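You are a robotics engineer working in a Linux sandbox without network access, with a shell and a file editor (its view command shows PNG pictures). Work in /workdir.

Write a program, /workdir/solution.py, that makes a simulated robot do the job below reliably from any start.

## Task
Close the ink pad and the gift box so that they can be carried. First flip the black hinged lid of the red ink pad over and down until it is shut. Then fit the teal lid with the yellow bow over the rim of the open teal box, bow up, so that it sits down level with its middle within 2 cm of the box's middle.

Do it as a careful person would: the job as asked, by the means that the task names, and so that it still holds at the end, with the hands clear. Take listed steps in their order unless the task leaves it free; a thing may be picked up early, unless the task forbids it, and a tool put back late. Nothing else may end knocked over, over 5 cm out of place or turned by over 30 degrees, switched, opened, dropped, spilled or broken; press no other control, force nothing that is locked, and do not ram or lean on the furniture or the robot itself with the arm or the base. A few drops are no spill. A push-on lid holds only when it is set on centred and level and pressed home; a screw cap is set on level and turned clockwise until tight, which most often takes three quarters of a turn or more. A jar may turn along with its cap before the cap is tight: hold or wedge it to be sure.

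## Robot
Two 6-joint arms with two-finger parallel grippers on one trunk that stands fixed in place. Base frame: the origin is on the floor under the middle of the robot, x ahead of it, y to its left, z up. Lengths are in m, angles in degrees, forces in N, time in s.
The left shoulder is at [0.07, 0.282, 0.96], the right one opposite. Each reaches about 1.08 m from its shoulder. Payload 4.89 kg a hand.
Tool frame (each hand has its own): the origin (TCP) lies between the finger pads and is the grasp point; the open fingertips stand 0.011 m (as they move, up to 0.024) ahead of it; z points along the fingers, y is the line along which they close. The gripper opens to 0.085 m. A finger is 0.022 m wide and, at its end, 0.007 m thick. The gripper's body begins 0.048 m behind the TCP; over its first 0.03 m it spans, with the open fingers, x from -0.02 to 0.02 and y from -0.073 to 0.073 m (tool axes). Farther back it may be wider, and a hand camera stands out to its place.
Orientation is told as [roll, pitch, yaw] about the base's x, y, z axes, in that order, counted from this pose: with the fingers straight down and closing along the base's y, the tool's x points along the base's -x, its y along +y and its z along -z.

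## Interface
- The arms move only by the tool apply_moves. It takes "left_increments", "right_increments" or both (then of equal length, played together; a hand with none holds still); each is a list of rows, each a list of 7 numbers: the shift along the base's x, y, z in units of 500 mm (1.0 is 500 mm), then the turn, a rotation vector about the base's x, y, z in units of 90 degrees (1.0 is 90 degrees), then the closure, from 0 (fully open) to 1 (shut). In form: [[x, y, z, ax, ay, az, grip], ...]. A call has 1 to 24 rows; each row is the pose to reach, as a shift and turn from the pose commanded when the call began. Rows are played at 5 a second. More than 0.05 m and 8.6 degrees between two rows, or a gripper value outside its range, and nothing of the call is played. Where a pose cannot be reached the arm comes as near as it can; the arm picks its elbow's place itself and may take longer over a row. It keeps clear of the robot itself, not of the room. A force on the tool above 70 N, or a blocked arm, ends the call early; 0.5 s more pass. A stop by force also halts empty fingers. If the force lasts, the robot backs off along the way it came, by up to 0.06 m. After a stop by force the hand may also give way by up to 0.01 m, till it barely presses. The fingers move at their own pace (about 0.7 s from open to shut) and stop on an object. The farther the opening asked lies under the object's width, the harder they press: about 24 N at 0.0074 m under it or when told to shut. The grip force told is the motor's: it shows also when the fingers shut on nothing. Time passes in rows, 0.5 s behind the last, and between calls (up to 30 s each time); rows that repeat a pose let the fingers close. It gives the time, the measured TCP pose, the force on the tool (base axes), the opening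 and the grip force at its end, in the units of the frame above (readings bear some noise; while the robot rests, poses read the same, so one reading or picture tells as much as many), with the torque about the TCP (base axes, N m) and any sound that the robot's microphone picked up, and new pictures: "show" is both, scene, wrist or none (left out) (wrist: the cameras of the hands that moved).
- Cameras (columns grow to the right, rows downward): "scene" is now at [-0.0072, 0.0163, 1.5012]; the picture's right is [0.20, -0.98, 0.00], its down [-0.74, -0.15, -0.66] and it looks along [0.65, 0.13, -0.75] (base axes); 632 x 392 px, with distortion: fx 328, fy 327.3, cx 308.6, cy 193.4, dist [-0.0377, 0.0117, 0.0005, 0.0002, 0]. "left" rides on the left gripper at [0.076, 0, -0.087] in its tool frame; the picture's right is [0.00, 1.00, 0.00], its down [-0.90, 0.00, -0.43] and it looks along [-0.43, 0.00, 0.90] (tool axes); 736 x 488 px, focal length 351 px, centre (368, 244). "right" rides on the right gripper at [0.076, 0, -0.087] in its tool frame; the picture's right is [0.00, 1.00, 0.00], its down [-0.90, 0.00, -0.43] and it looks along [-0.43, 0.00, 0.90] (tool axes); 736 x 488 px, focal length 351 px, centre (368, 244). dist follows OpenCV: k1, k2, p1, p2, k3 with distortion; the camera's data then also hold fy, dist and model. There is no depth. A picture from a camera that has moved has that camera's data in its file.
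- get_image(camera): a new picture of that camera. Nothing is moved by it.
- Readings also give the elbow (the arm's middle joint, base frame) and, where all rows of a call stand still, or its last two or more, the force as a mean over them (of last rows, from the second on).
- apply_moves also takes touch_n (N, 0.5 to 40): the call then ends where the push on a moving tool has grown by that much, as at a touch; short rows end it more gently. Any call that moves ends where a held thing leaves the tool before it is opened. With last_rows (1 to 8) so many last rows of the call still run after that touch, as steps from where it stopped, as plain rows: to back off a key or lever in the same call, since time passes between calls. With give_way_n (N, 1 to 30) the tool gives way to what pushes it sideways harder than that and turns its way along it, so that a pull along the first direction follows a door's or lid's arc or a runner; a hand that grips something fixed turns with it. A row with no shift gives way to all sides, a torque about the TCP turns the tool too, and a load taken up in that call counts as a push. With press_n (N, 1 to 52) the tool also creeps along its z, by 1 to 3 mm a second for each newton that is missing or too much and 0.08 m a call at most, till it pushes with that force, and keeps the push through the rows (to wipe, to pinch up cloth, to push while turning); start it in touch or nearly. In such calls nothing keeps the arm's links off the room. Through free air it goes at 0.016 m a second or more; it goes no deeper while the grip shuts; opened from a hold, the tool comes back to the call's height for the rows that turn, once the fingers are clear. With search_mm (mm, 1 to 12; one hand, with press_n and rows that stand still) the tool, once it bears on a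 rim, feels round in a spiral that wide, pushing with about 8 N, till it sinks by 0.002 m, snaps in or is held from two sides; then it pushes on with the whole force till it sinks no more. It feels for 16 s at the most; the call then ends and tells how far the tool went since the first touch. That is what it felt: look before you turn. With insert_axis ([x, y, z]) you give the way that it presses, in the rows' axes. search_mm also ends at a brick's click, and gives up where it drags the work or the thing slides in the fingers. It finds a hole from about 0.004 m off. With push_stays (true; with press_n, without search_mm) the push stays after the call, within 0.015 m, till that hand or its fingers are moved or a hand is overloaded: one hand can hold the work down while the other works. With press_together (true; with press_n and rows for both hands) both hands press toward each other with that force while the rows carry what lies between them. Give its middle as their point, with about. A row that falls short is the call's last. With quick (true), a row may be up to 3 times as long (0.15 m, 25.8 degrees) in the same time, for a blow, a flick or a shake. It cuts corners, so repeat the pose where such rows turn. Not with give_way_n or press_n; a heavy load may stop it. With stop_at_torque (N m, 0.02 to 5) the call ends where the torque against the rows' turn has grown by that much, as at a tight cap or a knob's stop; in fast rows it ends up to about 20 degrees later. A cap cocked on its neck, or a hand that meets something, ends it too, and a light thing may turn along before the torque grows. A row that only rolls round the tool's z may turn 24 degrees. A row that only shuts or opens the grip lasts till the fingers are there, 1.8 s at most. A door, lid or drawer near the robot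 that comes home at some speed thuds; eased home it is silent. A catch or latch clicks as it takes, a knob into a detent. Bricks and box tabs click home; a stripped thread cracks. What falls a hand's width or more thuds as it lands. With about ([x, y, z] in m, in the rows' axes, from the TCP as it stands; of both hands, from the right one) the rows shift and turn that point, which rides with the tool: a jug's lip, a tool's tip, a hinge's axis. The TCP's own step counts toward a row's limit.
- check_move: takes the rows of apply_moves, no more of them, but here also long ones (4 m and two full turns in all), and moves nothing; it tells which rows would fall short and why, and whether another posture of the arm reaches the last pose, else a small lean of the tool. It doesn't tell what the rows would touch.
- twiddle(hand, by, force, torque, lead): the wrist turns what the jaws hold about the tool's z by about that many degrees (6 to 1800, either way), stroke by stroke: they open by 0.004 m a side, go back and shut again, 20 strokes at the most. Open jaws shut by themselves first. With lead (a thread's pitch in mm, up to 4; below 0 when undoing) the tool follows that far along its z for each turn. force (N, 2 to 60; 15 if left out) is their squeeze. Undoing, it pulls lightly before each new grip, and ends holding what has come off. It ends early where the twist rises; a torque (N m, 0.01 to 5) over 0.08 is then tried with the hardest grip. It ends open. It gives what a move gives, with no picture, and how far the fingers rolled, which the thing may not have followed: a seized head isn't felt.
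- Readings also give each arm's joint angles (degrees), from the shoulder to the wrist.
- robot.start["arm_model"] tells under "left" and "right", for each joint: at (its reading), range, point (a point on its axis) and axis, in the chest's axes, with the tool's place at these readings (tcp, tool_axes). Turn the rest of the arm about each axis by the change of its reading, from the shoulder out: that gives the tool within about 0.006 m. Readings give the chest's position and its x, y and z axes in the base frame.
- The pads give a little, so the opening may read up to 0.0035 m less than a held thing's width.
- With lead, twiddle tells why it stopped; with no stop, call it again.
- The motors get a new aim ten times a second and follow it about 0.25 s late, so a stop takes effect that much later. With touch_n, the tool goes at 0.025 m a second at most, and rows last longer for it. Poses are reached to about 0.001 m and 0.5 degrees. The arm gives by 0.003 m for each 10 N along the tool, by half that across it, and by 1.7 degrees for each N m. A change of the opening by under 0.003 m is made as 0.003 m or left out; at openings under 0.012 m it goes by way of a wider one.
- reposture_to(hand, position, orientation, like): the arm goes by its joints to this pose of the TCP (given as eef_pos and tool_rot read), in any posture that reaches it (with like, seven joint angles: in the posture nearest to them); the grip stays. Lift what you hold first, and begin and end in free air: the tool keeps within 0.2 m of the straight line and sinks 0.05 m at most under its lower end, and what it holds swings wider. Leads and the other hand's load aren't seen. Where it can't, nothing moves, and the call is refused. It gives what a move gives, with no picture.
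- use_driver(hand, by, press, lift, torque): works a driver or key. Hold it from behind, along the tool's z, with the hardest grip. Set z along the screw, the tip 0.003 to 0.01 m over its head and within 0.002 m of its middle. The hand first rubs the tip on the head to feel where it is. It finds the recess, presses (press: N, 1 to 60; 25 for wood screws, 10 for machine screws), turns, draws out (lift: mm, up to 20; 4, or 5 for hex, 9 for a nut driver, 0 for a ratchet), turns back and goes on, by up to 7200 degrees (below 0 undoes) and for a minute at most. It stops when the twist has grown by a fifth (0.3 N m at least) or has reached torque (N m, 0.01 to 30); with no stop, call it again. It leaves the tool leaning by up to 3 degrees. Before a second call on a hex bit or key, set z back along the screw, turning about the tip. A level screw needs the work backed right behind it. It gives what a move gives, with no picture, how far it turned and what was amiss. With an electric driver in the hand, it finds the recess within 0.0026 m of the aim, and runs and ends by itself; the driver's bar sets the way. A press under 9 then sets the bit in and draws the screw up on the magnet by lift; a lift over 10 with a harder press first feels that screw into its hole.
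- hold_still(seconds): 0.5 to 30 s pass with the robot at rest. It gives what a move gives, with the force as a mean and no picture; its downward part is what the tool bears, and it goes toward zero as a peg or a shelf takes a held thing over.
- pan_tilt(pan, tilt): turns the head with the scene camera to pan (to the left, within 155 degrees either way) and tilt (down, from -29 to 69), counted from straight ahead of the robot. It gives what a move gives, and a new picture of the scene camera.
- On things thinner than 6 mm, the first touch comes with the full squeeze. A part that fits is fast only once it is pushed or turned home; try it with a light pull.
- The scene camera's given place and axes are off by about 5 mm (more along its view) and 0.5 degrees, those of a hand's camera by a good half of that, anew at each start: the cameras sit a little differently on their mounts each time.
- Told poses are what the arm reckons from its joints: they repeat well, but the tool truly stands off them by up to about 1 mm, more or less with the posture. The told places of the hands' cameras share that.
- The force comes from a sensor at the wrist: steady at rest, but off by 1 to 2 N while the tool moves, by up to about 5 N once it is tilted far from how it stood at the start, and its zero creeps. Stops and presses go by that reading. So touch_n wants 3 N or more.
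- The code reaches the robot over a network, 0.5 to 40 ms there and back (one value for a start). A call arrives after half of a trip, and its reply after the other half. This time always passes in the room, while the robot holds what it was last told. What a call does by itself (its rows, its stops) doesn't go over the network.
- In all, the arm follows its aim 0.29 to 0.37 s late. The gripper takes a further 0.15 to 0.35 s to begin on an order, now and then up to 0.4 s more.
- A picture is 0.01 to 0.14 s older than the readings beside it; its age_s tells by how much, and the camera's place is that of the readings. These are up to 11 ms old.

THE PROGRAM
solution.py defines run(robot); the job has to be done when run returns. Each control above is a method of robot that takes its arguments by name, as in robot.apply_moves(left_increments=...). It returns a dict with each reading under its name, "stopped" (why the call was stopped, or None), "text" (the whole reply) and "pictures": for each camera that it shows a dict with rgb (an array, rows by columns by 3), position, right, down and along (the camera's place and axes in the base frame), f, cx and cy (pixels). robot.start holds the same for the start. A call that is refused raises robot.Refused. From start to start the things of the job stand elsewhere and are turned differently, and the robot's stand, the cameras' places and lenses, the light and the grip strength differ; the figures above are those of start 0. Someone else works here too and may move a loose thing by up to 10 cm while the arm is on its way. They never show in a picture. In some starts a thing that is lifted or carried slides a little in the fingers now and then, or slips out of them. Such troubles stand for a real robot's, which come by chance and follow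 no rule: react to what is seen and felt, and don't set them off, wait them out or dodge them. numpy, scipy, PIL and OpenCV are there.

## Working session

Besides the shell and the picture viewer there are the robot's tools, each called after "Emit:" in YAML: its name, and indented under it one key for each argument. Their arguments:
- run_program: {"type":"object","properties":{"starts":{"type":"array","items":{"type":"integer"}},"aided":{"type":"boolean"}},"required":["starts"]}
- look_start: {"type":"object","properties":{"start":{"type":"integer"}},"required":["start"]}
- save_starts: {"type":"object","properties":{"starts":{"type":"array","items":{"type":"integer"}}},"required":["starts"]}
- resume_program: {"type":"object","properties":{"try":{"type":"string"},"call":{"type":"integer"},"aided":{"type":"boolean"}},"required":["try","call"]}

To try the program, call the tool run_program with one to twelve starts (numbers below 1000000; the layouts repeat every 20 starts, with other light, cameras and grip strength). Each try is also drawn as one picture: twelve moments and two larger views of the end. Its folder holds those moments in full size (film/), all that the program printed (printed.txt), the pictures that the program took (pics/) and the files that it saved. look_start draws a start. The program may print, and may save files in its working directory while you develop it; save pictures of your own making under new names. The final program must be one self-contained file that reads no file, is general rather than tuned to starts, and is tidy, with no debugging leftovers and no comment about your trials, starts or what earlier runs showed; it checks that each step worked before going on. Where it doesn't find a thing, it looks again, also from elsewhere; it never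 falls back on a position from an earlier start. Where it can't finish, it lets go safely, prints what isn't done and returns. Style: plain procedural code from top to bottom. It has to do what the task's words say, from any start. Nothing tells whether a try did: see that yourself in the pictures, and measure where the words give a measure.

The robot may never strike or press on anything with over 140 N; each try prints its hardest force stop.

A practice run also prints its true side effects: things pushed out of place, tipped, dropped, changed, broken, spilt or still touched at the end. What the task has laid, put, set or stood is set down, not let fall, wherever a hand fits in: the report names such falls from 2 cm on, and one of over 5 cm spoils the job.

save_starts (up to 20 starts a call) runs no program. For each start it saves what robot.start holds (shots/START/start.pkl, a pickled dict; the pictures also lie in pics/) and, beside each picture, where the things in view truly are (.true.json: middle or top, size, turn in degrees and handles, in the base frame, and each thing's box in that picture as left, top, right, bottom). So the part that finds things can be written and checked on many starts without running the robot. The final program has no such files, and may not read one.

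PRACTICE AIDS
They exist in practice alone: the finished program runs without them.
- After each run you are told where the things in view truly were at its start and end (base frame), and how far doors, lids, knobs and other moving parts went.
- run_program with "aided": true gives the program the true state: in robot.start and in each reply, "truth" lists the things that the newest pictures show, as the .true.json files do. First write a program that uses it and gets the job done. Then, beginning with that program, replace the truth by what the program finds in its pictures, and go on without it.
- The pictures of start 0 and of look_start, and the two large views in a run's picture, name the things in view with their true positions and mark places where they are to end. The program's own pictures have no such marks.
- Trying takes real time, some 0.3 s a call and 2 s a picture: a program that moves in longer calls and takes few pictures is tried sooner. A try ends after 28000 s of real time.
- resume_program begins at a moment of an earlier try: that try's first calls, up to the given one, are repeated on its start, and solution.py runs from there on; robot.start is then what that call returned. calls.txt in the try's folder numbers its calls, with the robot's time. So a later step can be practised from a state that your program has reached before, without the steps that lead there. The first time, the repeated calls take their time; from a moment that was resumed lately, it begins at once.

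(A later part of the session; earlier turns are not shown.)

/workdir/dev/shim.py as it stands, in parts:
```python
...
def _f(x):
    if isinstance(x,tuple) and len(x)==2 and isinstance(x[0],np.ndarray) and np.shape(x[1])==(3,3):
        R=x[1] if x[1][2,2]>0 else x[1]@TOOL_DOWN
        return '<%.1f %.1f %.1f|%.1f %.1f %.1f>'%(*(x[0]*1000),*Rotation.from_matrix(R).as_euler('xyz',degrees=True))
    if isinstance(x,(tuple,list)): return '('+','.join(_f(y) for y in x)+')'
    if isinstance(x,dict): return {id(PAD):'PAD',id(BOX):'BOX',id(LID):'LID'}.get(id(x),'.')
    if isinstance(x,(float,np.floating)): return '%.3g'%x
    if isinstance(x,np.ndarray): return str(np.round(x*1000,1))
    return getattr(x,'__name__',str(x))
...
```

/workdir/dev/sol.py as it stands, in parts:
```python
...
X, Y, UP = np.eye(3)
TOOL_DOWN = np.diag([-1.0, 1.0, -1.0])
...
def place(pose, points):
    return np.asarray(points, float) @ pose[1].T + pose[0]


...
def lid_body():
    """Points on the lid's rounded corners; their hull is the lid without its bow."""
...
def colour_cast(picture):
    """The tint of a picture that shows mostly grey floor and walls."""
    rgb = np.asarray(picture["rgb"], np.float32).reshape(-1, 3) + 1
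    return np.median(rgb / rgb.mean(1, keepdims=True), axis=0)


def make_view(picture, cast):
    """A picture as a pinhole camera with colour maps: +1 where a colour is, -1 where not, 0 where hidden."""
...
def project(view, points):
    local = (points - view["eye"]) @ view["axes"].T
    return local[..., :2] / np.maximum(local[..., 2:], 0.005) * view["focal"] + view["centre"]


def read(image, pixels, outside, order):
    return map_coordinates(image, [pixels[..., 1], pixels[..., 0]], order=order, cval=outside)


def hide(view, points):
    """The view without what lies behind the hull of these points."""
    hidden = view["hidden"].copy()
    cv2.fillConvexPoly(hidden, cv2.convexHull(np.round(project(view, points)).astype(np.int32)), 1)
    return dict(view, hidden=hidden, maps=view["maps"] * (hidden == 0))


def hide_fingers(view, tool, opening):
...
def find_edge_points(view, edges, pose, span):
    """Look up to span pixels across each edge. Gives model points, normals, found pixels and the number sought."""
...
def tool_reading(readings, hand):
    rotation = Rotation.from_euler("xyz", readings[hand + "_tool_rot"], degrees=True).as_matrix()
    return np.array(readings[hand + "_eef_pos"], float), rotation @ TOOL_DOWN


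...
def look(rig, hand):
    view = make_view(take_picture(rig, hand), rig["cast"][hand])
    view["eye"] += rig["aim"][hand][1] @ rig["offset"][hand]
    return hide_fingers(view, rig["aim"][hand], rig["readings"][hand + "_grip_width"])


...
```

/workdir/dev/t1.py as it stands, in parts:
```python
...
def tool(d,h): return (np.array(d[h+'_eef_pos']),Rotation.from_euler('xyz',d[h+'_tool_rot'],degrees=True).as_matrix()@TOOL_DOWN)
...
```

```bash
cd /workdir; ls runs/008_start2; grep -v '^$' runs/008_start2/printed.txt | cut -c1-230
```

```text
calls.txt
film
film.png
pics
printed.txt
shots.pkl
solution.py
  6.2 pic 0 right  TRUE ink pad lid ([0.898, 0.19, 0.803], 100.3, None) TRUE box lid ([0.807, -0.192, 0.786], 56.0, 0) TRUE gift box ([0.797, 0.038, 0.808], -92.0, 0)
  8.1 pic 1 right 
 10.0 camera_offset -> [-2.9 -1.1  5.5]
 10.0 pic 2 left 
 12.5 pic 3 left 
 14.4 camera_offset -> [2.3 0.6 2.6]
 16.2 pic 4 scene 
 16.2 search PAD -> (<833.6 192.7 760.0|0.0 0.0 -1.5>,0.995)
 16.2 search BOX -> (<787.0 40.6 760.0|0.0 0.0 -1.6>,1)
 16.2 plan_flap -> (left,(0,5,0.015))
 22.1 pic 5 left  TRUE ink pad ([0.852, 0.19, 0.766], -90.0, 0)
 22.1 fit_edges pad_edges -> (<848.1 190.2 760.9|-0.1 -0.2 0.1>,0.946,56)
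 23.7 pic 6 left 
 23.7 fit_edges pad_edges -> (<848.6 189.6 757.5|0.4 -0.7 0.1>,0.98,51)
 26.7 pic 7 left 
 26.7 fit_edges pad_edges -> (<848.7 190.1 758.4|0.0 0.5 0.2>,0.97,66)
   SOUND thud
 33.9 STOP stopped in row 7 (left hand): the force on the tool changed by as much as was asked; the commanded pose now li [([0.8367, 0.2049, 0.8002], 0.0)]
 35.9 pic 8 left  TRUE ink pad lid ([0.85, 0.19, 0.773], -0.0, None)
 35.9 flip_flap -> True
 43.7 pic 9 scene 
 43.7 search LID -> (<791.7 -186.3 760.0|0.0 0.0 54.4>,0.825)
 45.1 pic 10 scene 
 45.1 search BOX -> (<786.7 42.1 760.0|0.0 0.0 178.7>,1)
 50.4 pic 11 right 
 50.4 fit_edges box_edges -> (<798.4 38.0 760.4|0.2 -0.9 -1.9>,0.851,134)
 52.2 pic 12 right 
 52.2 fit_edges box_edges -> (<798.7 38.0 760.2|0.3 -0.8 -1.9>,0.739,157)
 52.2 survey_box -> <798.7 38.0 760.2|0.3 -0.8 -1.9>
 55.9 pic 13 right 
 55.9 fit_edges lid_edges -> (<808.1 -191.7 758.6|-0.2 -0.7 56.0>,0.929,113)
 55.9 is_seated -> False
 58.3 pic 14 right 
 58.3 fit_edges lid_edges -> (<808.0 -192.1 759.6|0.2 0.0 56.2>,0.94,166)
 58.3 is_seated -> False
 58.3 close_in_on_lid right -> (<808.0 -192.1 759.6|0.2 0.0 56.2>,15)
 58.3 is_seated -> False
 62.7 pic 15 right  TRUE box lid ([0.808, -0.193, 0.786], 56.0, 0)
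 62.7 fit_edges lid_edges -> (<809.2 -192.9 759.6|-0.0 0.1 56.1>,0.899,168)
 62.7 lid_in_hand -> (<11.3 -1.5 57.2|2.2 15.0 8.4>,.)
 62.7 take_lid -> <11.3 -1.5 57.2|2.2 15.0 8.4>
 65.0 pic 16 right  TRUE box lid ([0.808, -0.193, 0.912], 56.0, 0)
 65.0 fit_edges lid_edges -> (<808.6 -192.9 886.2|-0.0 0.1 56.1>,0.864,169)
 65.0 lid_in_hand -> (<11.5 -0.9 57.1|2.2 14.9 8.4>,.)
 67.5 STOP stopped in row 5 (right hand): the held thing left the tool; the commanded pose is now the measured one [([0.8019, -0.1016, 0.9457], 0.0)]
 67.5 seat_lid -> (False,<11.5 -0.9 57.1|2.2 14.9 8.4>)
The lid is not on the box yet; looking again.
 79.4 pic 17 scene  TRUE box lid ([0.8, -0.139, 0.786], 43.0, 0)
 79.4 search LID -> (<785.2 -131.4 760.0|0.0 0.0 41.7>,0.845)
 80.8 pic 18 scene 
 80.8 search BOX -> (<787.1 45.4 760.0|0.0 0.0 -0.7>,1)
 86.1 pic 19 right 
 86.1 fit_edges box_edges -> (<797.2 38.2 760.4|0.3 -0.2 -1.9>,0.932,133)
 87.8 pic 20 right 
 87.8 fit_edges box_edges -> (<798.1 38.4 760.6|0.6 -0.6 -1.9>,0.776,161)
 87.8 survey_box -> <798.1 38.4 760.6|0.6 -0.6 -1.9>
 91.1 pic 21 right 
 91.1 fit_edges lid_edges -> (<801.0 -138.7 759.2|2.5 -1.4 43.6>,0.883,120)
 91.1 is_seated -> False
 93.5 pic 22 right 
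 93.5 fit_edges lid_edges -> (<800.7 -139.0 759.8|0.4 -0.2 43.0>,0.923,168)
 93.5 is_seated -> False
 93.5 close_in_on_lid right -> (<800.7 -139.0 759.8|0.4 -0.2 43.0>,15)
 93.5 is_seated -> False
 97.8 pic 23 right  TRUE box lid ([0.8, -0.14, 0.786], 43.0, 0)
 97.8 fit_edges lid_edges -> (<801.2 -139.7 759.9|0.1 -0.0 43.0>,0.889,171)
 97.8 lid_in_hand -> (<11.4 -0.8 57.1|2.0 14.8 8.2>,.)
 97.8 take_lid -> <11.4 -0.8 57.1|2.0 14.8 8.2>
100.3 pic 24 right  TRUE box lid ([0.8, -0.14, 0.912], 43.0, 0)
100.3 fit_edges lid_edges -> (<800.5 -139.5 886.4|0.3 0.2 43.0>,0.887,168)
100.3 lid_in_hand -> (<11.6 -0.2 56.8|1.9 15.1 8.3>,.)
104.2 pic 25 right  TRUE box lid ([0.8, 0.039, 0.907], -1.0, 4)
104.2 fit_edges lid_edges -> (<801.7 38.8 881.0|0.3 -4.3 -1.1>,0.839,168)
104.2 lid_in_hand -> (<9.7 -0.2 63.6|1.3 10.8 7.4>,.)
105.8 pic 26 right  TRUE box lid ([0.799, 0.038, 0.913], -1.0, 0)
105.8 fit_edges lid_edges -> (<799.4 38.0 886.7|-0.0 -0.4 -1.5>,0.855,165)
105.8 lid_in_hand -> (<8.5 -0.7 64.1|1.3 10.4 7.0>,.)
105.8 fit_edges box_edges -> (<797.0 38.4 760.6|0.6 -0.6 -2.0>,0.825,40)
105.8 box_under_lid -> <797.0 38.4 760.6|0.6 -0.6 -2.0>
107.8 pic 27 right  TRUE box lid ([0.789, 0.033, 0.904], -2.0, 6)
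107.8 fit_edges lid_edges -> (<791.6 34.2 877.9|4.7 -4.5 -2.3>,0.75,164)
107.8 lid_in_hand -> (<8.9 -0.4 63.6|1.4 10.7 7.2>,.)
115.1 pic 28 right  TRUE box lid ([0.796, 0.038, 0.855], -2.0, 0)
115.1 fit_edges lid_edges -> (<795.8 37.5 829.2|0.1 0.2 -2.2>,0.739,161)
115.1 lid_in_hand -> (<8.7 -0.6 60.0|1.9 11.5 7.5>,.)
115.1 is_seated -> True
115.1 seat_lid -> (True,<8.7 -0.6 60.0|1.9 11.5 7.5>)
120.0 pic 29 right  TRUE box lid ([0.796, 0.038, 0.857], -2.0, 0)
120.0 fit_edges lid_edges -> (<796.2 37.7 829.8|0.0 0.1 -2.2>,0.952,145)
120.0 is_seated -> True
Done: the ink pad is shut and the lid sits level on the gift box.
```

View /workdir/runs/008_start2/film.png

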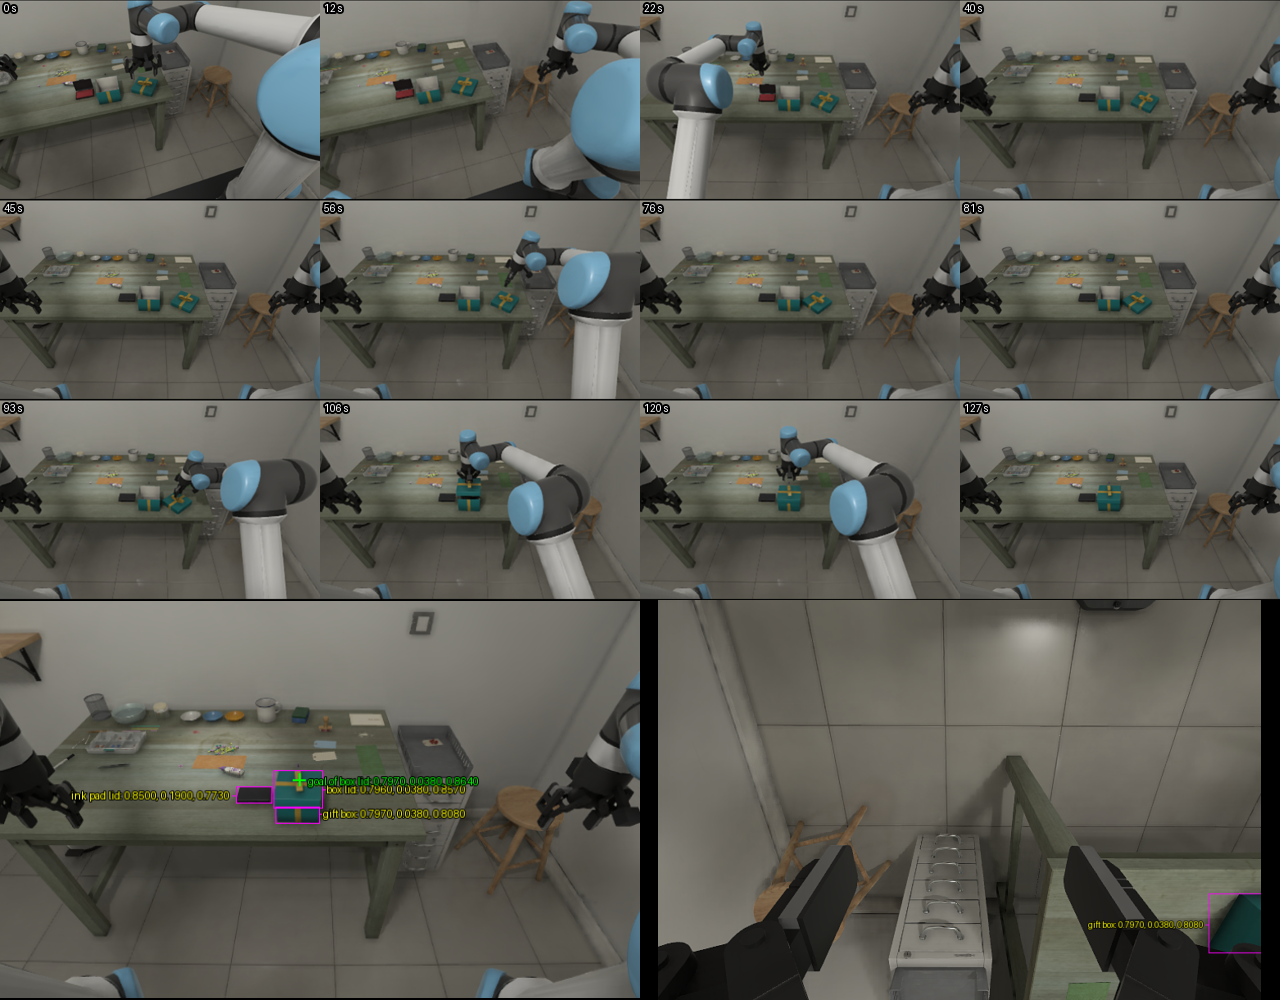

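Emit:
run_program:
  starts: [1,3,4,5,6,7,8,9,10,11,12,17]
  aided: true

```text
start 1: the program ran to its end; ended at 95 s after 55 calls; force stops 0; side effects: none; picture: runs/009_start1/film.png
truly, at the start (base frame, m): ink pad lid middle [0.848, 0.14, 0.803], turned to 100.3 degrees (shut 0.0, open 180.0); box lid middle [0.731, -0.306, 0.786], turned -79.0 degrees; gift box middle [0.736, -0.099, 0.808], turned -10.0 degrees; ink pad middle [0.802, 0.14, 0.766], turned -90.0 degrees; craft glue bottle middle [0.928, 0.235, 0.772], turned -20.0 degrees; craft glue nozzle middle [0.943, 0.278, 0.772], turned -20.0 degrees
truly, at the end (base frame, m): ink pad lid middle [0.8, 0.14, 0.773], turned to -0.0 degrees (shut 0.0, open 180.0); box lid middle [0.736, -0.099, 0.857], turned -10.0 degrees; gift box middle [0.737, -0.099, 0.808], turned -10.0 degrees
truly, parts that move: ink pad lid turns from 0 (shut) to 180 (open) degrees: 100.3 at the start, -0 to 100.3 on the way, -0 at the end; orange envelope end turns from 0 (shut) to 70 (open) degrees: -0.6 at the start, -0.6 to -0.6 on the way, -0.6 at the end; orange envelope end turns from 0 (shut) to 70 (open) degrees: 0.1 at the start, 0.1 to 0.1 on the way, 0.1 at the end; orange envelope flap turns from 0 (shut) to 178 (open) degrees: -0 at the start, -0 to -0 on the way, -0 at the end; orange envelope end turns from 0 (shut) to 70 (open) degrees: -0.6 at the start, -0.6 to -0.6 on the way, -0.6 at the end; green envelope end turns from 0 (shut) to 70 (open) degrees: 0.1 at the start, 0.1 to 0.1 on the way, 0.1 at the end; green envelope end turns from 0 (shut) to 70 (open) degrees: 0.1 at the start, 0.1 to 0.1 on the way, 0.1 at the end; green envelope end turns from 0 (shut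) to 70 (open) degrees: -0.6 at the start, -0.6 to -0.6 on the way, -0.6 at the end

start 3: the program ran to its end; ended at 91 s after 51 calls; force stops 0; side effects: none; picture: runs/009_start3/film.png
truly, at the start (base frame, m): ink pad lid middle [0.898, 0.19, 0.803], turned to 100.3 degrees (shut 0.0, open 180.0); box lid middle [0.758, -0.232, 0.786], turned 99.0 degrees; gift box middle [0.861, -0.029, 0.808], turned 93.0 degrees
truly, at the end (base frame, m): ink pad lid middle [0.85, 0.19, 0.773], turned to -0.0 degrees (shut 0.0, open 180.0); box lid middle [0.861, -0.028, 0.857], turned -178.0 degrees; gift box middle [0.861, -0.029, 0.808], turned 92.0 degrees
truly, parts that move: ink pad lid turns from 0 (shut) to 180 (open) degrees: 100.3 at the start, -0 to 100.3 on the way, -0 at the end; orange envelope end turns from 0 (shut) to 70 (open) degrees: -0.6 at the start, -0.6 to -0.6 on the way, -0.6 at the end; orange envelope end turns from 0 (shut) to 70 (open) degrees: 0.1 at the start, 0.1 to 0.1 on the way, 0.1 at the end; orange envelope end turns from 0 (shut) to 70 (open) degrees: -0.6 at the start, -0.6 to -0.6 on the way, -0.6 at the end; orange envelope flap turns from 0 (shut) to 178 (open) degrees: -0 at the start, -0 to -0 on the way, -0 at the end; green envelope end turns from 0 (shut) to 70 (open) degrees: 0.1 at the start, 0.1 to 0.1 on the way, 0.1 at the end; green envelope end turns from 0 (shut) to 70 (open) degrees: -0.6 at the start, -0.6 to -0.6 on the way, -0.6 at the end

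start 4: the program ran to its end; ended at 91 s after 51 calls; force stops 0; side effects: none; picture: runs/009_start4/film.png
truly, at the start (base frame, m): ink pad lid middle [0.848, 0.14, 0.803], turned to 100.3 degrees (shut 0.0, open 180.0); box lid middle [0.765, -0.283, 0.786], turned -26.0 degrees; gift box middle [0.821, -0.047, 0.808], turned 168.0 degrees; ink pad middle [0.802, 0.14, 0.766], turned -90.0 degrees
truly, at the end (base frame, m): ink pad lid middle [0.8, 0.14, 0.773], turned to -0.0 degrees (shut 0.0, open 180.0); box lid middle [0.82, -0.048, 0.857], turned -12.0 degrees; gift box middle [0.821, -0.047, 0.808], turned 168.0 degrees
truly, parts that move: ink pad lid turns from 0 (shut) to 180 (open) degrees: 100.3 at the start, -0 to 100.3 on the way, -0 at the end; orange envelope end turns from 0 (shut) to 70 (open) degrees: -0.6 at the start, -0.6 to -0.6 on the way, -0.6 at the end; orange envelope end turns from 0 (shut) to 70 (open) degrees: 0.1 at the start, 0.1 to 0.1 on the way, 0.1 at the end; orange envelope flap turns from 0 (shut) to 178 (open) degrees: -0 at the start, -0 to -0 on the way, -0 at the end; orange envelope end turns from 0 (shut) to 70 (open) degrees: -0.6 at the start, -0.6 to -0.6 on the way, -0.6 at the end; green envelope end turns from 0 (shut) to 70 (open) degrees: 0.1 at the start, 0.1 to 0.1 on the way, 0.1 at the end; green envelope end turns from 0 (shut) to 70 (open) degrees: -0.6 at the start, -0.6 to -0.6 on the way, -0.6 at the end

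start 5: the program ran to its end; ended at 97 s after 55 calls; force stops 0; side effects: none; picture: runs/009_start5/film.png
truly, at the start (base frame, m): ink pad lid middle [0.848, 0.19, 0.803], turned to 100.3 degrees (shut 0.0, open 180.0); box lid middle [0.769, -0.242, 0.786], turned -23.0 degrees; gift box middle [0.987, 0.15, 0.808], turned 82.0 degrees; ink pad middle [0.802, 0.19, 0.766], turned -90.0 degrees; green envelope end middle [0.946, -0.229, 0.76], turned to 0.1 degrees (shut 0.0, open 70.0); craft glue bottle middle [0.928, 0.285, 0.772], turned -20.0 degrees; craft glue nozzle middle [0.943, 0.328, 0.772], turned -20.0 degrees; gift envelope middle [1.02, -0.225, 0.76], turned 3.0 degrees
truly, at the end (base frame, m): ink pad lid middle [0.8, 0.19, 0.773], turned to -0.0 degrees (shut 0.0, open 180.0); box lid middle [0.987, 0.147, 0.857], turned -8.0 degrees; gift box middle [0.987, 0.148, 0.808], turned 82.0 degrees
truly, parts that move: ink pad lid turns from 0 (shut) to 180 (open) degrees: 100.3 at the start, -0 to 100.3 on the way, -0 at the end; green envelope end turns from 0 (shut) to 70 (open) degrees: 0.1 at the start, 0.1 to 0.1 on the way, 0.1 at the end; orange envelope end turns from 0 (shut) to 70 (open) degrees: -0.6 at the start, -0.6 to -0.6 on the way, -0.6 at the end; orange envelope end turns from 0 (shut) to 70 (open) degrees: 0.1 at the start, 0.1 to 0.1 on the way, 0.1 at the end; orange envelope flap turns from 0 (shut) to 178 (open) degrees: -0 at the start, -0 to -0 on the way, -0 at the end; orange envelope end turns from 0 (shut) to 70 (open) degrees: -0.6 at the start, -0.6 to -0.6 on the way, -0.6 at the end; green envelope end turns from 0 (shut) to 70 (open) degrees: 0.1 at the start, 0.1 to 0.1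 on the way, 0.1 at the end; green envelope end turns from 0 (shut) to 70 (open) degrees: -0.6 at the start, -0.6 to -0.6 on the way, -0.6 at the end

start 6: the program ran to its end; ended at 97 s after 55 calls; force stops 0; side effects: none; picture: runs/009_start6/film.png
truly, at the start (base frame, m): ink pad lid middle [0.898, 0.19, 0.803], turned to 100.3 degrees (shut 0.0, open 180.0); box lid middle [0.756, -0.281, 0.786], turned -23.0 degrees; gift box middle [0.858, -0.05, 0.808], turned -9.0 degrees; ink pad middle [0.852, 0.19, 0.766], turned -90.0 degrees; craft glue bottle middle [0.978, 0.285, 0.772], turned -20.0 degrees; craft glue nozzle middle [0.993, 0.328, 0.772], turned -20.0 degrees
truly, at the end (base frame, m): ink pad lid middle [0.85, 0.19, 0.773], turned to -0.0 degrees (shut 0.0, open 180.0); box lid middle [0.857, -0.05, 0.857], turned -9.0 degrees; gift box middle [0.858, -0.05, 0.808], turned -9.0 degrees
truly, parts that move: ink pad lid turns from 0 (shut) to 180 (open) degrees: 100.3 at the start, -0 to 100.3 on the way, -0 at the end; orange envelope end turns from 0 (shut) to 70 (open) degrees: -0.6 at the start, -0.6 to -0.6 on the way, -0.6 at the end; orange envelope end turns from 0 (shut) to 70 (open) degrees: 0.1 at the start, 0.1 to 0.1 on the way, 0.1 at the end; orange envelope end turns from 0 (shut) to 70 (open) degrees: -0.6 at the start, -0.6 to -0.6 on the way, -0.6 at the end; orange envelope flap turns from 0 (shut) to 178 (open) degrees: -0 at the start, -0 to -0 on the way, -0 at the end; green envelope end turns from 0 (shut) to 70 (open) degrees: 0.1 at the start, 0.1 to 0.1 on the way, 0.1 at the end; green envelope end turns from 0 (shut) to 70 (open) degrees: -0.6 at the start, -0.6 to -0.6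 on the way, -0.6 at the end

start 7: the program ran to its end; ended at 325 s after 190 calls; force stops 0; side effects: none; picture: runs/009_start7/film.png
truly, at the start (base frame, m): ink pad lid middle [0.898, 0.24, 0.803], turned to 100.3 degrees (shut 0.0, open 180.0); box lid middle [0.789, -0.217, 0.786], turned 159.0 degrees; gift box middle [0.847, 0.009, 0.808], turned 140.0 degrees; ink pad middle [0.852, 0.24, 0.766], turned -90.0 degrees
truly, at the end (base frame, m): ink pad lid middle [0.85, 0.24, 0.773], turned to -0.0 degrees (shut 0.0, open 180.0); box lid middle [0.847, 0.008, 0.857], turned -130.0 degrees; gift box middle [0.848, 0.009, 0.808], turned 140.0 degrees
truly, parts that move: ink pad lid turns from 0 (shut) to 180 (open) degrees: 100.3 at the start, -0 to 100.3 on the way, -0 at the end; orange envelope end turns from 0 (shut) to 70 (open) degrees: -0.6 at the start, -0.6 to -0.6 on the way, -0.6 at the end; orange envelope end turns from 0 (shut) to 70 (open) degrees: 0.1 at the start, 0.1 to 0.1 on the way, 0.1 at the end; orange envelope flap turns from 0 (shut) to 178 (open) degrees: -0 at the start, -0 to -0 on the way, -0 at the end; orange envelope end turns from 0 (shut) to 70 (open) degrees: -0.6 at the start, -0.6 to -0.6 on the way, -0.6 at the end; green envelope end turns from 0 (shut) to 70 (open) degrees: 0.1 at the start, 0.1 to 0.1 on the way, 0.1 at the end; green envelope end turns from 0 (shut) to 70 (open) degrees: -0.6 at the start, -0.6 to -0.6 on the way, -0.6 at the end

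start 8: the program ran to its end; ended at 140 s after 75 calls; force stops 0; side effects: none; picture: runs/009_start8/film.png
truly, at the start (base frame, m): ink pad lid middle [0.898, 0.19, 0.803], turned to 100.3 degrees (shut 0.0, open 180.0); box lid middle [0.755, -0.166, 0.786], turned -95.0 degrees; gift box middle [0.788, 0.03, 0.808], turned 172.0 degrees; ink pad middle [0.852, 0.19, 0.766], turned -90.0 degrees
truly, at the end (base frame, m): ink pad lid middle [0.85, 0.19, 0.773], turned to -0.0 degrees (shut 0.0, open 180.0); box lid middle [0.787, 0.03, 0.857], turned -7.0 degrees; gift box middle [0.788, 0.03, 0.808], turned 172.0 degrees
truly, parts that move: ink pad lid turns from 0 (shut) to 180 (open) degrees: 100.3 at the start, -0 to 100.3 on the way, -0 at the end; orange envelope end turns from 0 (shut) to 70 (open) degrees: -0.6 at the start, -0.6 to -0.6 on the way, -0.6 at the end; orange envelope end turns from 0 (shut) to 70 (open) degrees: 0.1 at the start, 0.1 to 0.1 on the way, 0.1 at the end; orange envelope end turns from 0 (shut) to 70 (open) degrees: -0.6 at the start, -0.6 to -0.6 on the way, -0.6 at the end; orange envelope flap turns from 0 (shut) to 178 (open) degrees: -0 at the start, -0 to -0 on the way, -0 at the end; green envelope end turns from 0 (shut) to 70 (open) degrees: 0.1 at the start, 0.1 to 0.1 on the way, 0.1 at the end; green envelope end turns from 0 (shut) to 70 (open) degrees: 0.1 at the start, 0.1 to 0.1 on the way, 0.1 at the end; green envelope end turns from 0 (shut) to 70 (open) degrees: -0.6 at the start, -0.6 to -0.6 on the way, -0.6 at the end

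start 9: the program ran to its end; ended at 334 s after 191 calls; force stops 0; side effects: none; picture: runs/009_start9/film.png
truly, at the start (base frame, m): ink pad lid middle [0.848, 0.24, 0.803], turned to 100.3 degrees (shut 0.0, open 180.0); box lid middle [0.697, -0.231, 0.786], turned 97.0 degrees; gift box middle [0.792, 0.051, 0.808], turned 56.0 degrees; ink pad middle [0.802, 0.24, 0.766], turned -90.0 degrees; craft glue bottle middle [0.928, 0.335, 0.772], turned -20.0 degrees
truly, at the end (base frame, m): ink pad lid middle [0.8, 0.24, 0.773], turned to -0.0 degrees (shut 0.0, open 180.0); box lid middle [0.792, 0.05, 0.857], turned -123.0 degrees; gift box middle [0.792, 0.051, 0.808], turned 56.0 degrees
truly, parts that move: ink pad lid turns from 0 (shut) to 180 (open) degrees: 100.3 at the start, -0 to 100.3 on the way, -0 at the end; orange envelope end turns from 0 (shut) to 70 (open) degrees: -0.6 at the start, -0.6 to -0.6 on the way, -0.6 at the end; orange envelope end turns from 0 (shut) to 70 (open) degrees: 0.1 at the start, 0.1 to 0.1 on the way, 0.1 at the end; orange envelope flap turns from 0 (shut) to 178 (open) degrees: -0 at the start, -0 to -0 on the way, -0 at the end; green envelope end turns from 0 (shut) to 70 (open) degrees: 0.1 at the start, 0.1 to 0.1 on the way, 0.1 at the end; green envelope end turns from 0 (shut) to 70 (open) degrees: 0.1 at the start, 0.1 to 0.1 on the way, 0.1 at the end; orange envelope end turns from 0 (shut) to 70 (open) degrees: -0.6 at the start, -0.6 to -0.6 on the way, -0.6 at the end; green envelope end turns from 0 (shut) to 70 (open) degrees: -0.6 at the start, -0.6 to -0.6 on the way, -0.6 at the end

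start 10: the program ran to its end; ended at 129 s after 70 calls; force stops 0; side effects: none; picture: runs/009_start10/film.png
truly, at the start (base frame, m): ink pad lid middle [0.898, 0.24, 0.803], turned to 100.3 degrees (shut 0.0, open 180.0); box lid middle [0.848, -0.148, 0.786], turned 133.0 degrees; gift box middle [0.896, 0.07, 0.808], turned 120.0 degrees; ink pad middle [0.852, 0.24, 0.766], turned -90.0 degrees; craft glue bottle middle [0.978, 0.335, 0.772], turned -20.0 degrees; craft glue nozzle middle [0.994, 0.378, 0.772], turned -20.0 degrees
truly, at the end (base frame, m): ink pad lid middle [0.85, 0.24, 0.773], turned to -0.0 degrees (shut 0.0, open 180.0); box lid middle [0.897, 0.069, 0.857], turned -149.0 degrees; gift box middle [0.897, 0.069, 0.808], turned 121.0 degrees
truly, parts that move: ink pad lid turns from 0 (shut) to 180 (open) degrees: 100.3 at the start, -0 to 100.3 on the way, -0 at the end; orange envelope end turns from 0 (shut) to 70 (open) degrees: -0.6 at the start, -0.6 to -0.6 on the way, -0.6 at the end; orange envelope end turns from 0 (shut) to 70 (open) degrees: 0.1 at the start, 0.1 to 0.1 on the way, 0.1 at the end; orange envelope end turns from 0 (shut) to 70 (open) degrees: -0.6 at the start, -0.6 to -0.6 on the way, -0.6 at the end; orange envelope flap turns from 0 (shut) to 178 (open) degrees: -0 at the start, -0 to -0 on the way, -0 at the end; green envelope end turns from 0 (shut) to 70 (open) degrees: 0.1 at the start, 0.1 to 0.1 on the way, 0.1 at the end; green envelope end turns from 0 (shut) to 70 (open) degrees: -0.6 at the start, -0.6 to -0.6 on the way, -0.6 at the end

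start 11: the program ran to its end; ended at 426 s after 243 calls; force stops 0; side effects: none; picture: runs/009_start11/film.png
truly, at the start (base frame, m): ink pad lid middle [0.898, 0.19, 0.803], turned to 100.3 degrees (shut 0.0, open 180.0); box lid middle [0.84, -0.253, 0.786], turned -136.0 degrees; gift box middle [0.838, 0.015, 0.808], turned 50.0 degrees; ink pad middle [0.852, 0.19, 0.766], turned -90.0 degrees; craft glue bottle middle [0.978, 0.285, 0.772], turned -20.0 degrees
truly, at the end (base frame, m): ink pad lid middle [0.85, 0.19, 0.773], turned to -0.0 degrees (shut 0.0, open 180.0); box lid middle [0.87, -0.24, 0.786], turned 172.0 degrees; gift box middle [0.838, 0.015, 0.808], turned 50.0 degrees
truly, parts that move: ink pad lid turns from 0 (shut) to 180 (open) degrees: 100.3 at the start, -0 to 100.3 on the way, -0 at the end; orange envelope end turns from 0 (shut) to 70 (open) degrees: -0.6 at the start, -0.6 to -0.6 on the way, -0.6 at the end; orange envelope end turns from 0 (shut) to 70 (open) degrees: 0.1 at the start, 0.1 to 0.1 on the way, 0.1 at the end; orange envelope end turns from 0 (shut) to 70 (open) degrees: -0.6 at the start, -0.6 to -0.6 on the way, -0.6 at the end; orange envelope flap turns from 0 (shut) to 178 (open) degrees: -0 at the start, -0 to -0 on the way, -0 at the end; green envelope end turns from 0 (shut) to 70 (open) degrees: 0.1 at the start, 0.1 to 0.1 on the way, 0.1 at the end; green envelope end turns from 0 (shut) to 70 (open) degrees: -0.6 at the start, -0.6 to -0.6 on the way, -0.6 at the end

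start 12: the program ran to its end; ended at 89 s after 51 calls; force stops 0; side effects: none; picture: runs/009_start12/film.png
truly, at the start (base frame, m): ink pad lid middle [0.848, 0.19, 0.803], turned to 100.3 degrees (shut 0.0, open 180.0); box lid middle [0.729, -0.211, 0.786], turned -168.0 degrees; gift box middle [0.908, -0.058, 0.808], turned 179.0 degrees; ink pad middle [0.802, 0.19, 0.766], turned -90.0 degrees; craft glue bottle middle [0.928, 0.285, 0.772], turned -20.0 degrees; craft glue nozzle middle [0.943, 0.328, 0.772], turned -20.0 degrees; orange envelope end middle [0.999, 0.276, 0.761], turned to -0.6 degrees (shut 0.0, open 70.0); gift envelope middle [1.0, 0.35, 0.76], turned -91.0 degrees; orange envelope end middle [1.001, 0.424, 0.76], turned to 0.1 degrees (shut 0.0, open 70.0); quilled coil middle [1.048, 0.374, 0.762], turned -90.0 degrees
truly, at the end (base frame, m): ink pad lid middle [0.8, 0.19, 0.773], turned to -0.0 degrees (shut 0.0, open 180.0); box lid middle [0.908, -0.057, 0.857], turned 179.0 degrees; gift box middle [0.909, -0.057, 0.808], turned 179.0 degrees
truly, parts that move: ink pad lid turns from 0 (shut) to 180 (open) degrees: 100.3 at the start, -0 to 100.3 on the way, -0 at the end; orange envelope end turns from 0 (shut) to 70 (open) degrees: -0.6 at the start, -0.6 to -0.6 on the way, -0.6 at the end; orange envelope end turns from 0 (shut) to 70 (open) degrees: 0.1 at the start, 0.1 to 0.1 on the way, 0.1 at the end; orange envelope flap turns from 0 (shut) to 178 (open) degrees: -0 at the start, -0 to -0 on the way, -0 at the end; green envelope end turns from 0 (shut) to 70 (open) degrees: 0.1 at the start, 0.1 to 0.1 on the way, 0.1 at the end; green envelope end turns from 0 (shut) to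 70 (open) degrees: 0.1 at the start, 0.1 to 0.1 on the way, 0.1 at the end; green envelope end turns from 0 (shut) to 70 (open) degrees: -0.6 at the start, -0.6 to -0.6 on the way, -0.6 at the end; orange envelope end turns from 0 (shut) to 70 (open) degrees: -0.6 at the start, -0.6 to -0.6 on the way, -0.6 at the end

start 17: the program ran to its end; ended at 96 s after 57 calls; force stops 0; side effects: none; picture: runs/009_start17/film.png
truly, at the start (base frame, m): ink pad lid middle [0.848, 0.24, 0.803], turned to 100.3 degrees (shut 0.0, open 180.0); box lid middle [0.778, -0.21, 0.786], turned -163.0 degrees; gift box middle [0.76, -0.015, 0.808], turned 3.0 degrees; ink pad middle [0.802, 0.24, 0.766], turned -90.0 degrees
truly, at the end (base frame, m): ink pad lid middle [0.8, 0.24, 0.773], turned to -0.0 degrees (shut 0.0, open 180.0); box lid middle [0.76, -0.014, 0.857], turned -178.0 degrees; gift box middle [0.761, -0.014, 0.808], turned 3.0 degrees
truly, parts that move: ink pad lid turns from 0 (shut) to 180 (open) degrees: 100.3 at the start, -0 to 100.3 on the way, -0 at the end; orange envelope end turns from 0 (shut) to 70 (open) degrees: -0.6 at the start, -0.6 to -0.6 on the way, -0.6 at the end; orange envelope end turns from 0 (shut) to 70 (open) degrees: 0.1 at the start, 0.1 to 0.1 on the way, 0.1 at the end; orange envelope flap turns from 0 (shut) to 178 (open) degrees: -0 at the start, -0 to -0 on the way, -0 at the end; green envelope end turns from 0 (shut) to 70 (open) degrees: 0.1 at the start, 0.1 to 0.1 on the way, 0.1 at the end; green envelope end turns from 0 (shut) to 70 (open) degrees: 0.1 at the start, 0.1 to 0.1 on the way, 0.1 at the end; green envelope end turns from 0 (shut) to 70 (open) degrees: -0.6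 at the start, -0.6 to -0.6 on the way, -0.6 at the end; orange envelope end turns from 0 (shut) to 70 (open) degrees: -0.6 at the start, -0.6 to -0.6 on the way, -0.6 at the end
```

```bash
cd /workdir; for s in 11 7 9; do echo == $s; grep -v '^$' runs/009_start$s/printed.txt | cut -c1-170 | sed -n '18,52p'; done
```

```text
== 11
 34.3 STOP stopped in row 7 (left hand): the force on the tool changed by as much as was asked; the commanded pose now li [([0.8355, 0.2043, 0.8001], 0.0)]
 36.4 pic 8 left  TRUE ink pad lid ([0.85, 0.19, 0.773], -0.0, None)
 36.4 flip_flap -> True
 44.7 pic 9 scene 
 44.7 search LID -> (<851.8 -246.3 760.0|0.0 0.0 44.6>,0.764)
 45.9 pic 10 scene 
 45.9 search BOX -> (<853.9 29.2 760.0|0.0 0.0 141.3>,0.763)
 51.4 pic 11 right 
 51.4 fit_edges box_edges -> (<837.8 15.0 758.3|0.5 0.1 50.4>,1,78)
 53.1 pic 12 right 
 53.1 fit_edges box_edges -> (<837.5 14.8 758.4|0.5 0.1 50.3>,0.844,160)
 53.1 survey_box -> <837.5 14.8 758.4|0.5 0.1 50.3>
 56.7 pic 13 right 
 56.7 fit_edges lid_edges -> (<839.7 -253.0 757.5|1.3 -0.2 44.6>,0.922,102)
 56.7 is_seated -> False
 59.1 pic 14 right 
 59.1 fit_edges lid_edges -> (<839.7 -253.0 758.1|0.2 0.1 44.2>,0.945,163)
 59.1 is_seated -> False
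 59.1 close_in_on_lid right -> (<839.7 -253.0 758.1|0.2 0.1 44.2>,15)
 59.1 is_seated -> False
 63.7 pic 15 right 
 63.7 fit_edges lid_edges -> (<839.9 -252.9 758.1|0.2 -0.0 44.6>,0.877,162)
 63.7 lid_in_hand -> (<10.9 -0.0 57.3|1.9 14.8 7.9>,.)
 63.7 take_lid -> <10.9 -0.0 57.3|1.9 14.8 7.9>
 66.1 pic 16 right  TRUE box lid ([0.84, -0.253, 0.914], -136.0, 0)
 66.1 fit_edges lid_edges -> (<840.1 -253.1 886.1|0.0 0.2 44.6>,0.896,163)
 66.1 lid_in_hand -> (<11.0 -0.3 57.5|2.0 15.1 7.9>,.)
 70.7 pic 17 right  TRUE box lid ([0.837, 0.015, 0.915], -130.0, 0)
 70.7 fit_edges lid_edges -> (<837.2 15.4 886.7|0.2 -0.4 50.6>,0.883,162)
 70.7 lid_in_hand -> (<10.8 0.2 57.8|1.8 14.7 7.5>,.)
 70.7 fit_edges box_edges -> (<837.7 15.1 758.4|0.5 0.1 50.3>,0.378,37)
 70.7 box_under_lid -> None
 70.7 seat_lid -> (False,<10.8 0.2 57.8|1.8 14.7 7.5>)
 75.9 pic 18 right  TRUE box lid ([0.81, -0.26, 0.822], 171.0, 0)
 75.9 fit_edges lid_edges -> (<809.4 -260.0 794.0|-0.1 0.3 -8.2>,0.901,162)
== 7
 33.4 STOP stopped in row 6 (left hand): the force on the tool changed by as much as was asked; the commanded pose now li [([0.8377, 0.241, 0.7991], 0.0)]
 35.5 pic 8 left  TRUE ink pad lid ([0.85, 0.24, 0.773], -0.0, None)
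 35.5 flip_flap -> True
 43.5 pic 9 scene 
 43.5 search LID -> (<791.2 -211.8 760.0|0.0 0.0 160.6>,0.99)
 44.8 pic 10 scene 
 44.8 search BOX -> (<851.9 16.7 760.0|0.0 0.0 141.0>,0.956)
 50.1 pic 11 right 
 50.1 fit_edges box_edges -> (<846.9 9.6 758.7|-0.5 -0.7 49.6>,0.934,106)
 51.9 pic 12 right 
 51.9 fit_edges box_edges -> (<847.3 10.6 759.0|-0.5 -0.9 49.9>,0.685,162)
 51.9 survey_box -> <847.3 10.6 759.0|-0.5 -0.9 49.9>
 55.8 pic 13 right 
 55.8 fit_edges lid_edges -> (<788.6 -216.4 758.9|0.2 -0.2 -21.7>,0.939,115)
 55.8 is_seated -> False
 58.2 pic 14 right 
 58.2 fit_edges lid_edges -> (<788.5 -216.0 759.4|-0.2 0.3 -21.8>,0.952,165)
 58.2 is_seated -> False
 58.2 close_in_on_lid right -> (<788.5 -216.0 759.4|-0.2 0.3 -21.8>,15)
 58.2 is_seated -> False
 62.7 pic 15 right 
 62.7 fit_edges lid_edges -> (<788.6 -216.0 759.2|-0.3 0.4 -21.8>,0.876,161)
 62.7 lid_in_hand -> (<11.0 -0.1 57.5|2.4 15.2 8.3>,.)
 62.7 take_lid -> <11.0 -0.1 57.5|2.4 15.2 8.3>
 65.1 pic 16 right  TRUE box lid ([0.789, -0.217, 0.913], 159.0, 0)
 65.1 fit_edges lid_edges -> (<788.2 -216.1 886.8|-0.2 0.2 -21.6>,0.87,161)
 65.1 lid_in_hand -> (<11.4 -0.2 57.4|2.3 15.0 8.1>,.)
 69.6 pic 17 right  TRUE box lid ([0.848, 0.009, 0.914], -130.0, 1)
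 69.6 fit_edges lid_edges -> (<846.3 10.5 886.8|0.2 -0.3 49.8>,0.834,163)
 69.6 lid_in_hand -> (<12.0 0.7 57.4|2.2 14.7 8.2>,.)
 69.6 fit_edges box_edges -> (<847.2 10.5 759.0|-0.5 -0.9 50.0>,0.493,75)
 69.6 box_under_lid -> None
 69.6 seat_lid -> (False,<12.0 0.7 57.4|2.2 14.7 8.2>)
 74.3 pic 18 right  TRUE box lid ([0.771, -0.202, 0.821], 173.0, 0)
 74.3 fit_edges lid_edges -> (<770.6 -201.3 794.1|-0.4 0.2 -7.8>,0.876,161)
== 9
 33.4 STOP stopped in row 6 (left hand): the force on the tool changed by as much as was asked; the commanded pose now li [([0.7891, 0.2404, 0.7998], 0.0)]
 35.5 pic 8 left  TRUE ink pad lid ([0.8, 0.24, 0.773], -0.0, None)
 35.5 flip_flap -> True
 43.2 pic 9 scene 
 43.2 search LID -> (<698.5 -228.8 760.0|0.0 0.0 96.2>,0.929)
 44.5 pic 10 scene 
 44.5 search BOX -> (<796.1 56.2 760.0|0.0 0.0 -35.1>,0.893)
 49.8 pic 11 right 
 49.8 fit_edges box_edges -> (<791.3 51.3 759.9|0.5 0.1 55.7>,0.948,115)
 51.6 pic 12 right 
 51.6 fit_edges box_edges -> (<791.4 52.4 759.5|0.8 -0.4 55.9>,0.821,162)
 51.6 survey_box -> <791.4 52.4 759.5|0.8 -0.4 55.9>
 58.2 pic 13 right 
 58.2 fit_edges lid_edges -> (<695.9 -231.6 758.7|0.1 -0.5 -83.7>,0.949,117)
 58.2 is_seated -> False
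 60.6 pic 14 right 
 60.6 fit_edges lid_edges -> (<695.8 -231.1 759.3|0.2 0.1 -83.7>,0.949,158)
 60.6 is_seated -> False
 60.6 close_in_on_lid right -> (<695.8 -231.1 759.3|0.2 0.1 -83.7>,15)
 60.6 is_seated -> False
 65.0 pic 15 right  TRUE box lid ([0.696, -0.231, 0.786], 97.0, 0)
 65.0 fit_edges lid_edges -> (<695.6 -231.1 759.4|-0.1 -0.0 -83.7>,0.899,159)
 65.0 lid_in_hand -> (<11.1 -0.2 57.1|2.2 14.8 8.3>,.)
 65.0 take_lid -> <11.1 -0.2 57.1|2.2 14.8 8.3>
 67.5 pic 16 right  TRUE box lid ([0.696, -0.231, 0.912], 97.0, 0)
 67.5 fit_edges lid_edges -> (<694.8 -231.2 885.9|-0.3 0.1 -83.7>,0.899,159)
 67.5 lid_in_hand -> (<11.3 -1.0 57.3|2.4 14.9 8.2>,.)
 73.8 pic 17 right  TRUE box lid ([0.791, 0.052, 0.914], -124.0, 0)
 73.8 fit_edges lid_edges -> (<790.6 52.1 887.3|-0.3 0.2 55.7>,0.842,158)
 73.8 lid_in_hand -> (<11.8 -0.4 56.9|2.8 15.1 8.4>,.)
 73.8 fit_edges box_edges -> (<791.5 52.0 759.5|0.8 -0.4 55.8>,0.333,39)
 73.8 box_under_lid -> None
 73.8 seat_lid -> (False,<11.8 -0.4 56.9|2.8 15.1 8.4>)
 79.3 pic 18 right  TRUE box lid ([0.71, -0.22, 0.821], 173.0, 0)
 79.3 fit_edges lid_edges -> (<710.2 -220.1 794.7|0.2 -0.2 -7.7>,0.886,158)
```

```bash
cd /workdir; cat sh.py; grep -h -B1 'box_under_lid' runs/009_start*/printed.txt | grep fit_edges | sed 's/.*>,//' | tr '\n' ' '; SC=0.7 C=3 python3 sh.py /tmp/a.png "009_start11:12,17" "009_start7:17" "009_start9:17" "009_start3:17" "009_start5:19"
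```

```text
import sys,pickle,os
from PIL import Image, ImageDraw
ims=[]
for a in sys.argv[2:]:
    run,names=a.split(':')
    S=pickle.load(open(f'runs/{run}/shots.pkl','rb'))
    for n in names.split(','):
        s=S[int(n)] if n.lstrip('-').isdigit() else [x for x in S if x['name']==n][-1]
        i=Image.fromarray(s['pic']['rgb']); ImageDraw.Draw(i).text((2,2),run+' '+n+' '+s['name'],fill=(255,255,0)); ims.append(i)
sc=float(os.environ.get('SC',1)); c=int(os.environ.get('C',2))
w=int(max(i.width for i in ims)*sc); h=int(max(i.height for i in ims)*sc)
W=Image.new('RGB',(w*c,h*((len(ims)+c-1)//c)))
for k,i in enumerate(ims): W.paste(i.resize((int(i.width*sc),int(i.height*sc)),Image.LANCZOS),(w*(k%c),h*(k//c)))
W.save(sys.argv[1])
1,28) 0.982,56) 0.378,37) 0.368,38) 0.41,39) 0.35,40) 0.325,40) 0.385,39) 0.368,38) 0.366,41) 0.972,72) 0.91,67) 0.855,62) 1,37) 0.9,20) 0.818,44) 0.493,75) 0.361,36) 0.375,40) 0.385,39) 0.385,39) 0.627,75) 0.792,77) 0.333,39) 0.317,41) 0.317,41) 0.35,40) 0.35,40) 0.611,72) 
```

View /tmp/a.png

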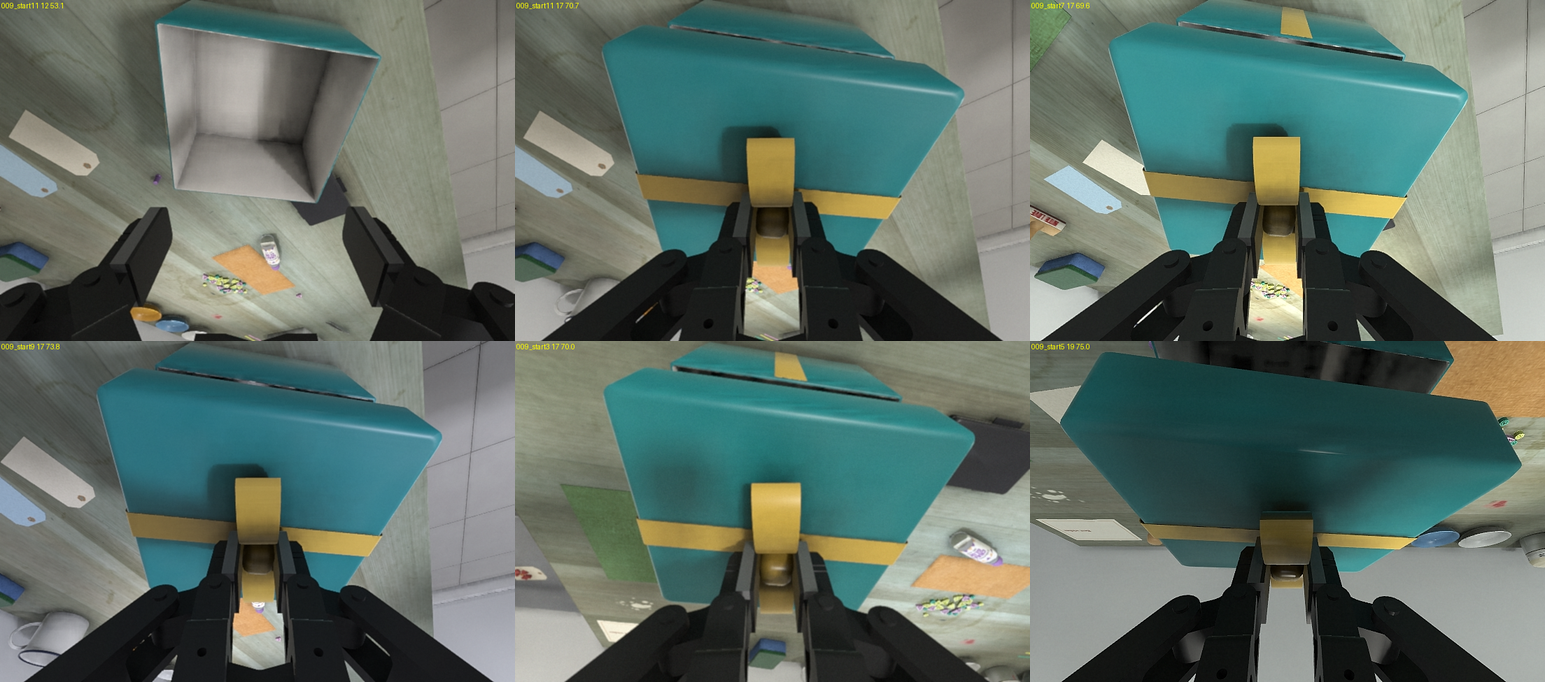

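```bash
cd /workdir; cat > dev/off.py <<'E'
import sys,pickle,re
sys.path.insert(0,'/workdir/dev')
from sol import *
import sol
from PIL import Image
def load(run):
    S=pickle.load(open(f'/workdir/runs/{run}/shots.pkl','rb'))
    txt=open(f'/workdir/runs/{run}/printed.txt').read()
    offs=[np.array([float(x) for x in m.split()])/1000 for m in re.findall(r'camera_offset -> \[(.*?)\]',txt)]
    rig=dict(cast={'right':colour_cast(S[0]['pic']),'left':colour_cast(S[2]['pic'])},offset={'right':offs[0],'left':offs[1]})
    return S,rig,txt
def vw(S,rig,i):
    s=S[i]; h=s['cam']
    if h=='scene': return make_view(s['pic'],colour_cast(s['pic']))
    v=make_view(s['pic'],rig['cast'][h]); tool=tool_reading(s['read'],h)
    v['eye']+=tool[1]@rig['offset'][h]
    v=hide_fingers(v,tool,s['read'][h+'_grip_width']); v['tool']=tool
    return v
def P(s):
    a=[float(x) for x in s.replace('|',' ').strip('<>').split()]
    return np.array(a[:3])/1000,Rotation.from_euler('xyz',a[3:],degrees=True).as_matrix()
def F(x):
    if x is None: return 'None'
    R=x[1] if x[1][2,2]>0 else x[1]@TOOL_DOWN
    return '<%.1f %.1f %.1f|%.1f %.1f %.1f>'%(*(x[0]*1000),*Rotation.from_matrix(R).as_euler('xyz',degrees=True))
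def draw(v,edges_of,pose,span=5,z=2):
    im=cv2.resize(np.uint8(np.clip(v['rgb']*(1-0.3*v['hidden'][...,None]),0,1)*255),None,fx=z,fy=z,interpolation=cv2.INTER_CUBIC)
    E=edges_of(v,pose)
    for a,b,_,_ in E:
        p=(project(v,place(pose,[a,b]))+.5)*z-.5
        cv2.line(im,tuple(np.int32(p[0]*16)),tuple(np.int32(p[1]*16)),(255,0,0),1,cv2.LINE_AA,4)
    pts,n,t,sought=find_edge_points(v,E,pose,span)
    for q in t: cv2.circle(im,tuple(np.int32(((q+.5)*z-.5)*16)),24,(255,255,0),-1,cv2.LINE_AA,4)
    return im
E
cat > /tmp/t.py <<'E'
import sys; sys.path.insert(0,'/workdir/dev')
from off import *
ims=[]
for run,lid,box in [('009_start11','837.2 15.4 886.7|0.2 -0.4 50.6','837.5 14.8 758.4|0.5 0.1 50.3'),('009_start7','846.3 10.5 886.8|0.2 -0.3 49.8','847.3 10.6 759.0|-0.5 -0.9 49.9')]:
    S,rig,_=load(run)
    ims.append(draw(vw(S,rig,12),box_edges,P(box),8,3)[:330,600:1750])
    v=vw(S,rig,17); v=hide(v, place(P(lid), lid_body() * [1.015, 1.015, 1] - 0.001 * UP))
    ims.append(draw(v,box_edges,P(box),8,3)[:330,600:1750])
Image.fromarray(np.vstack(ims)).save('/tmp/a.png')
E
python3 /tmp/t.py
```

```text
(no output)
```

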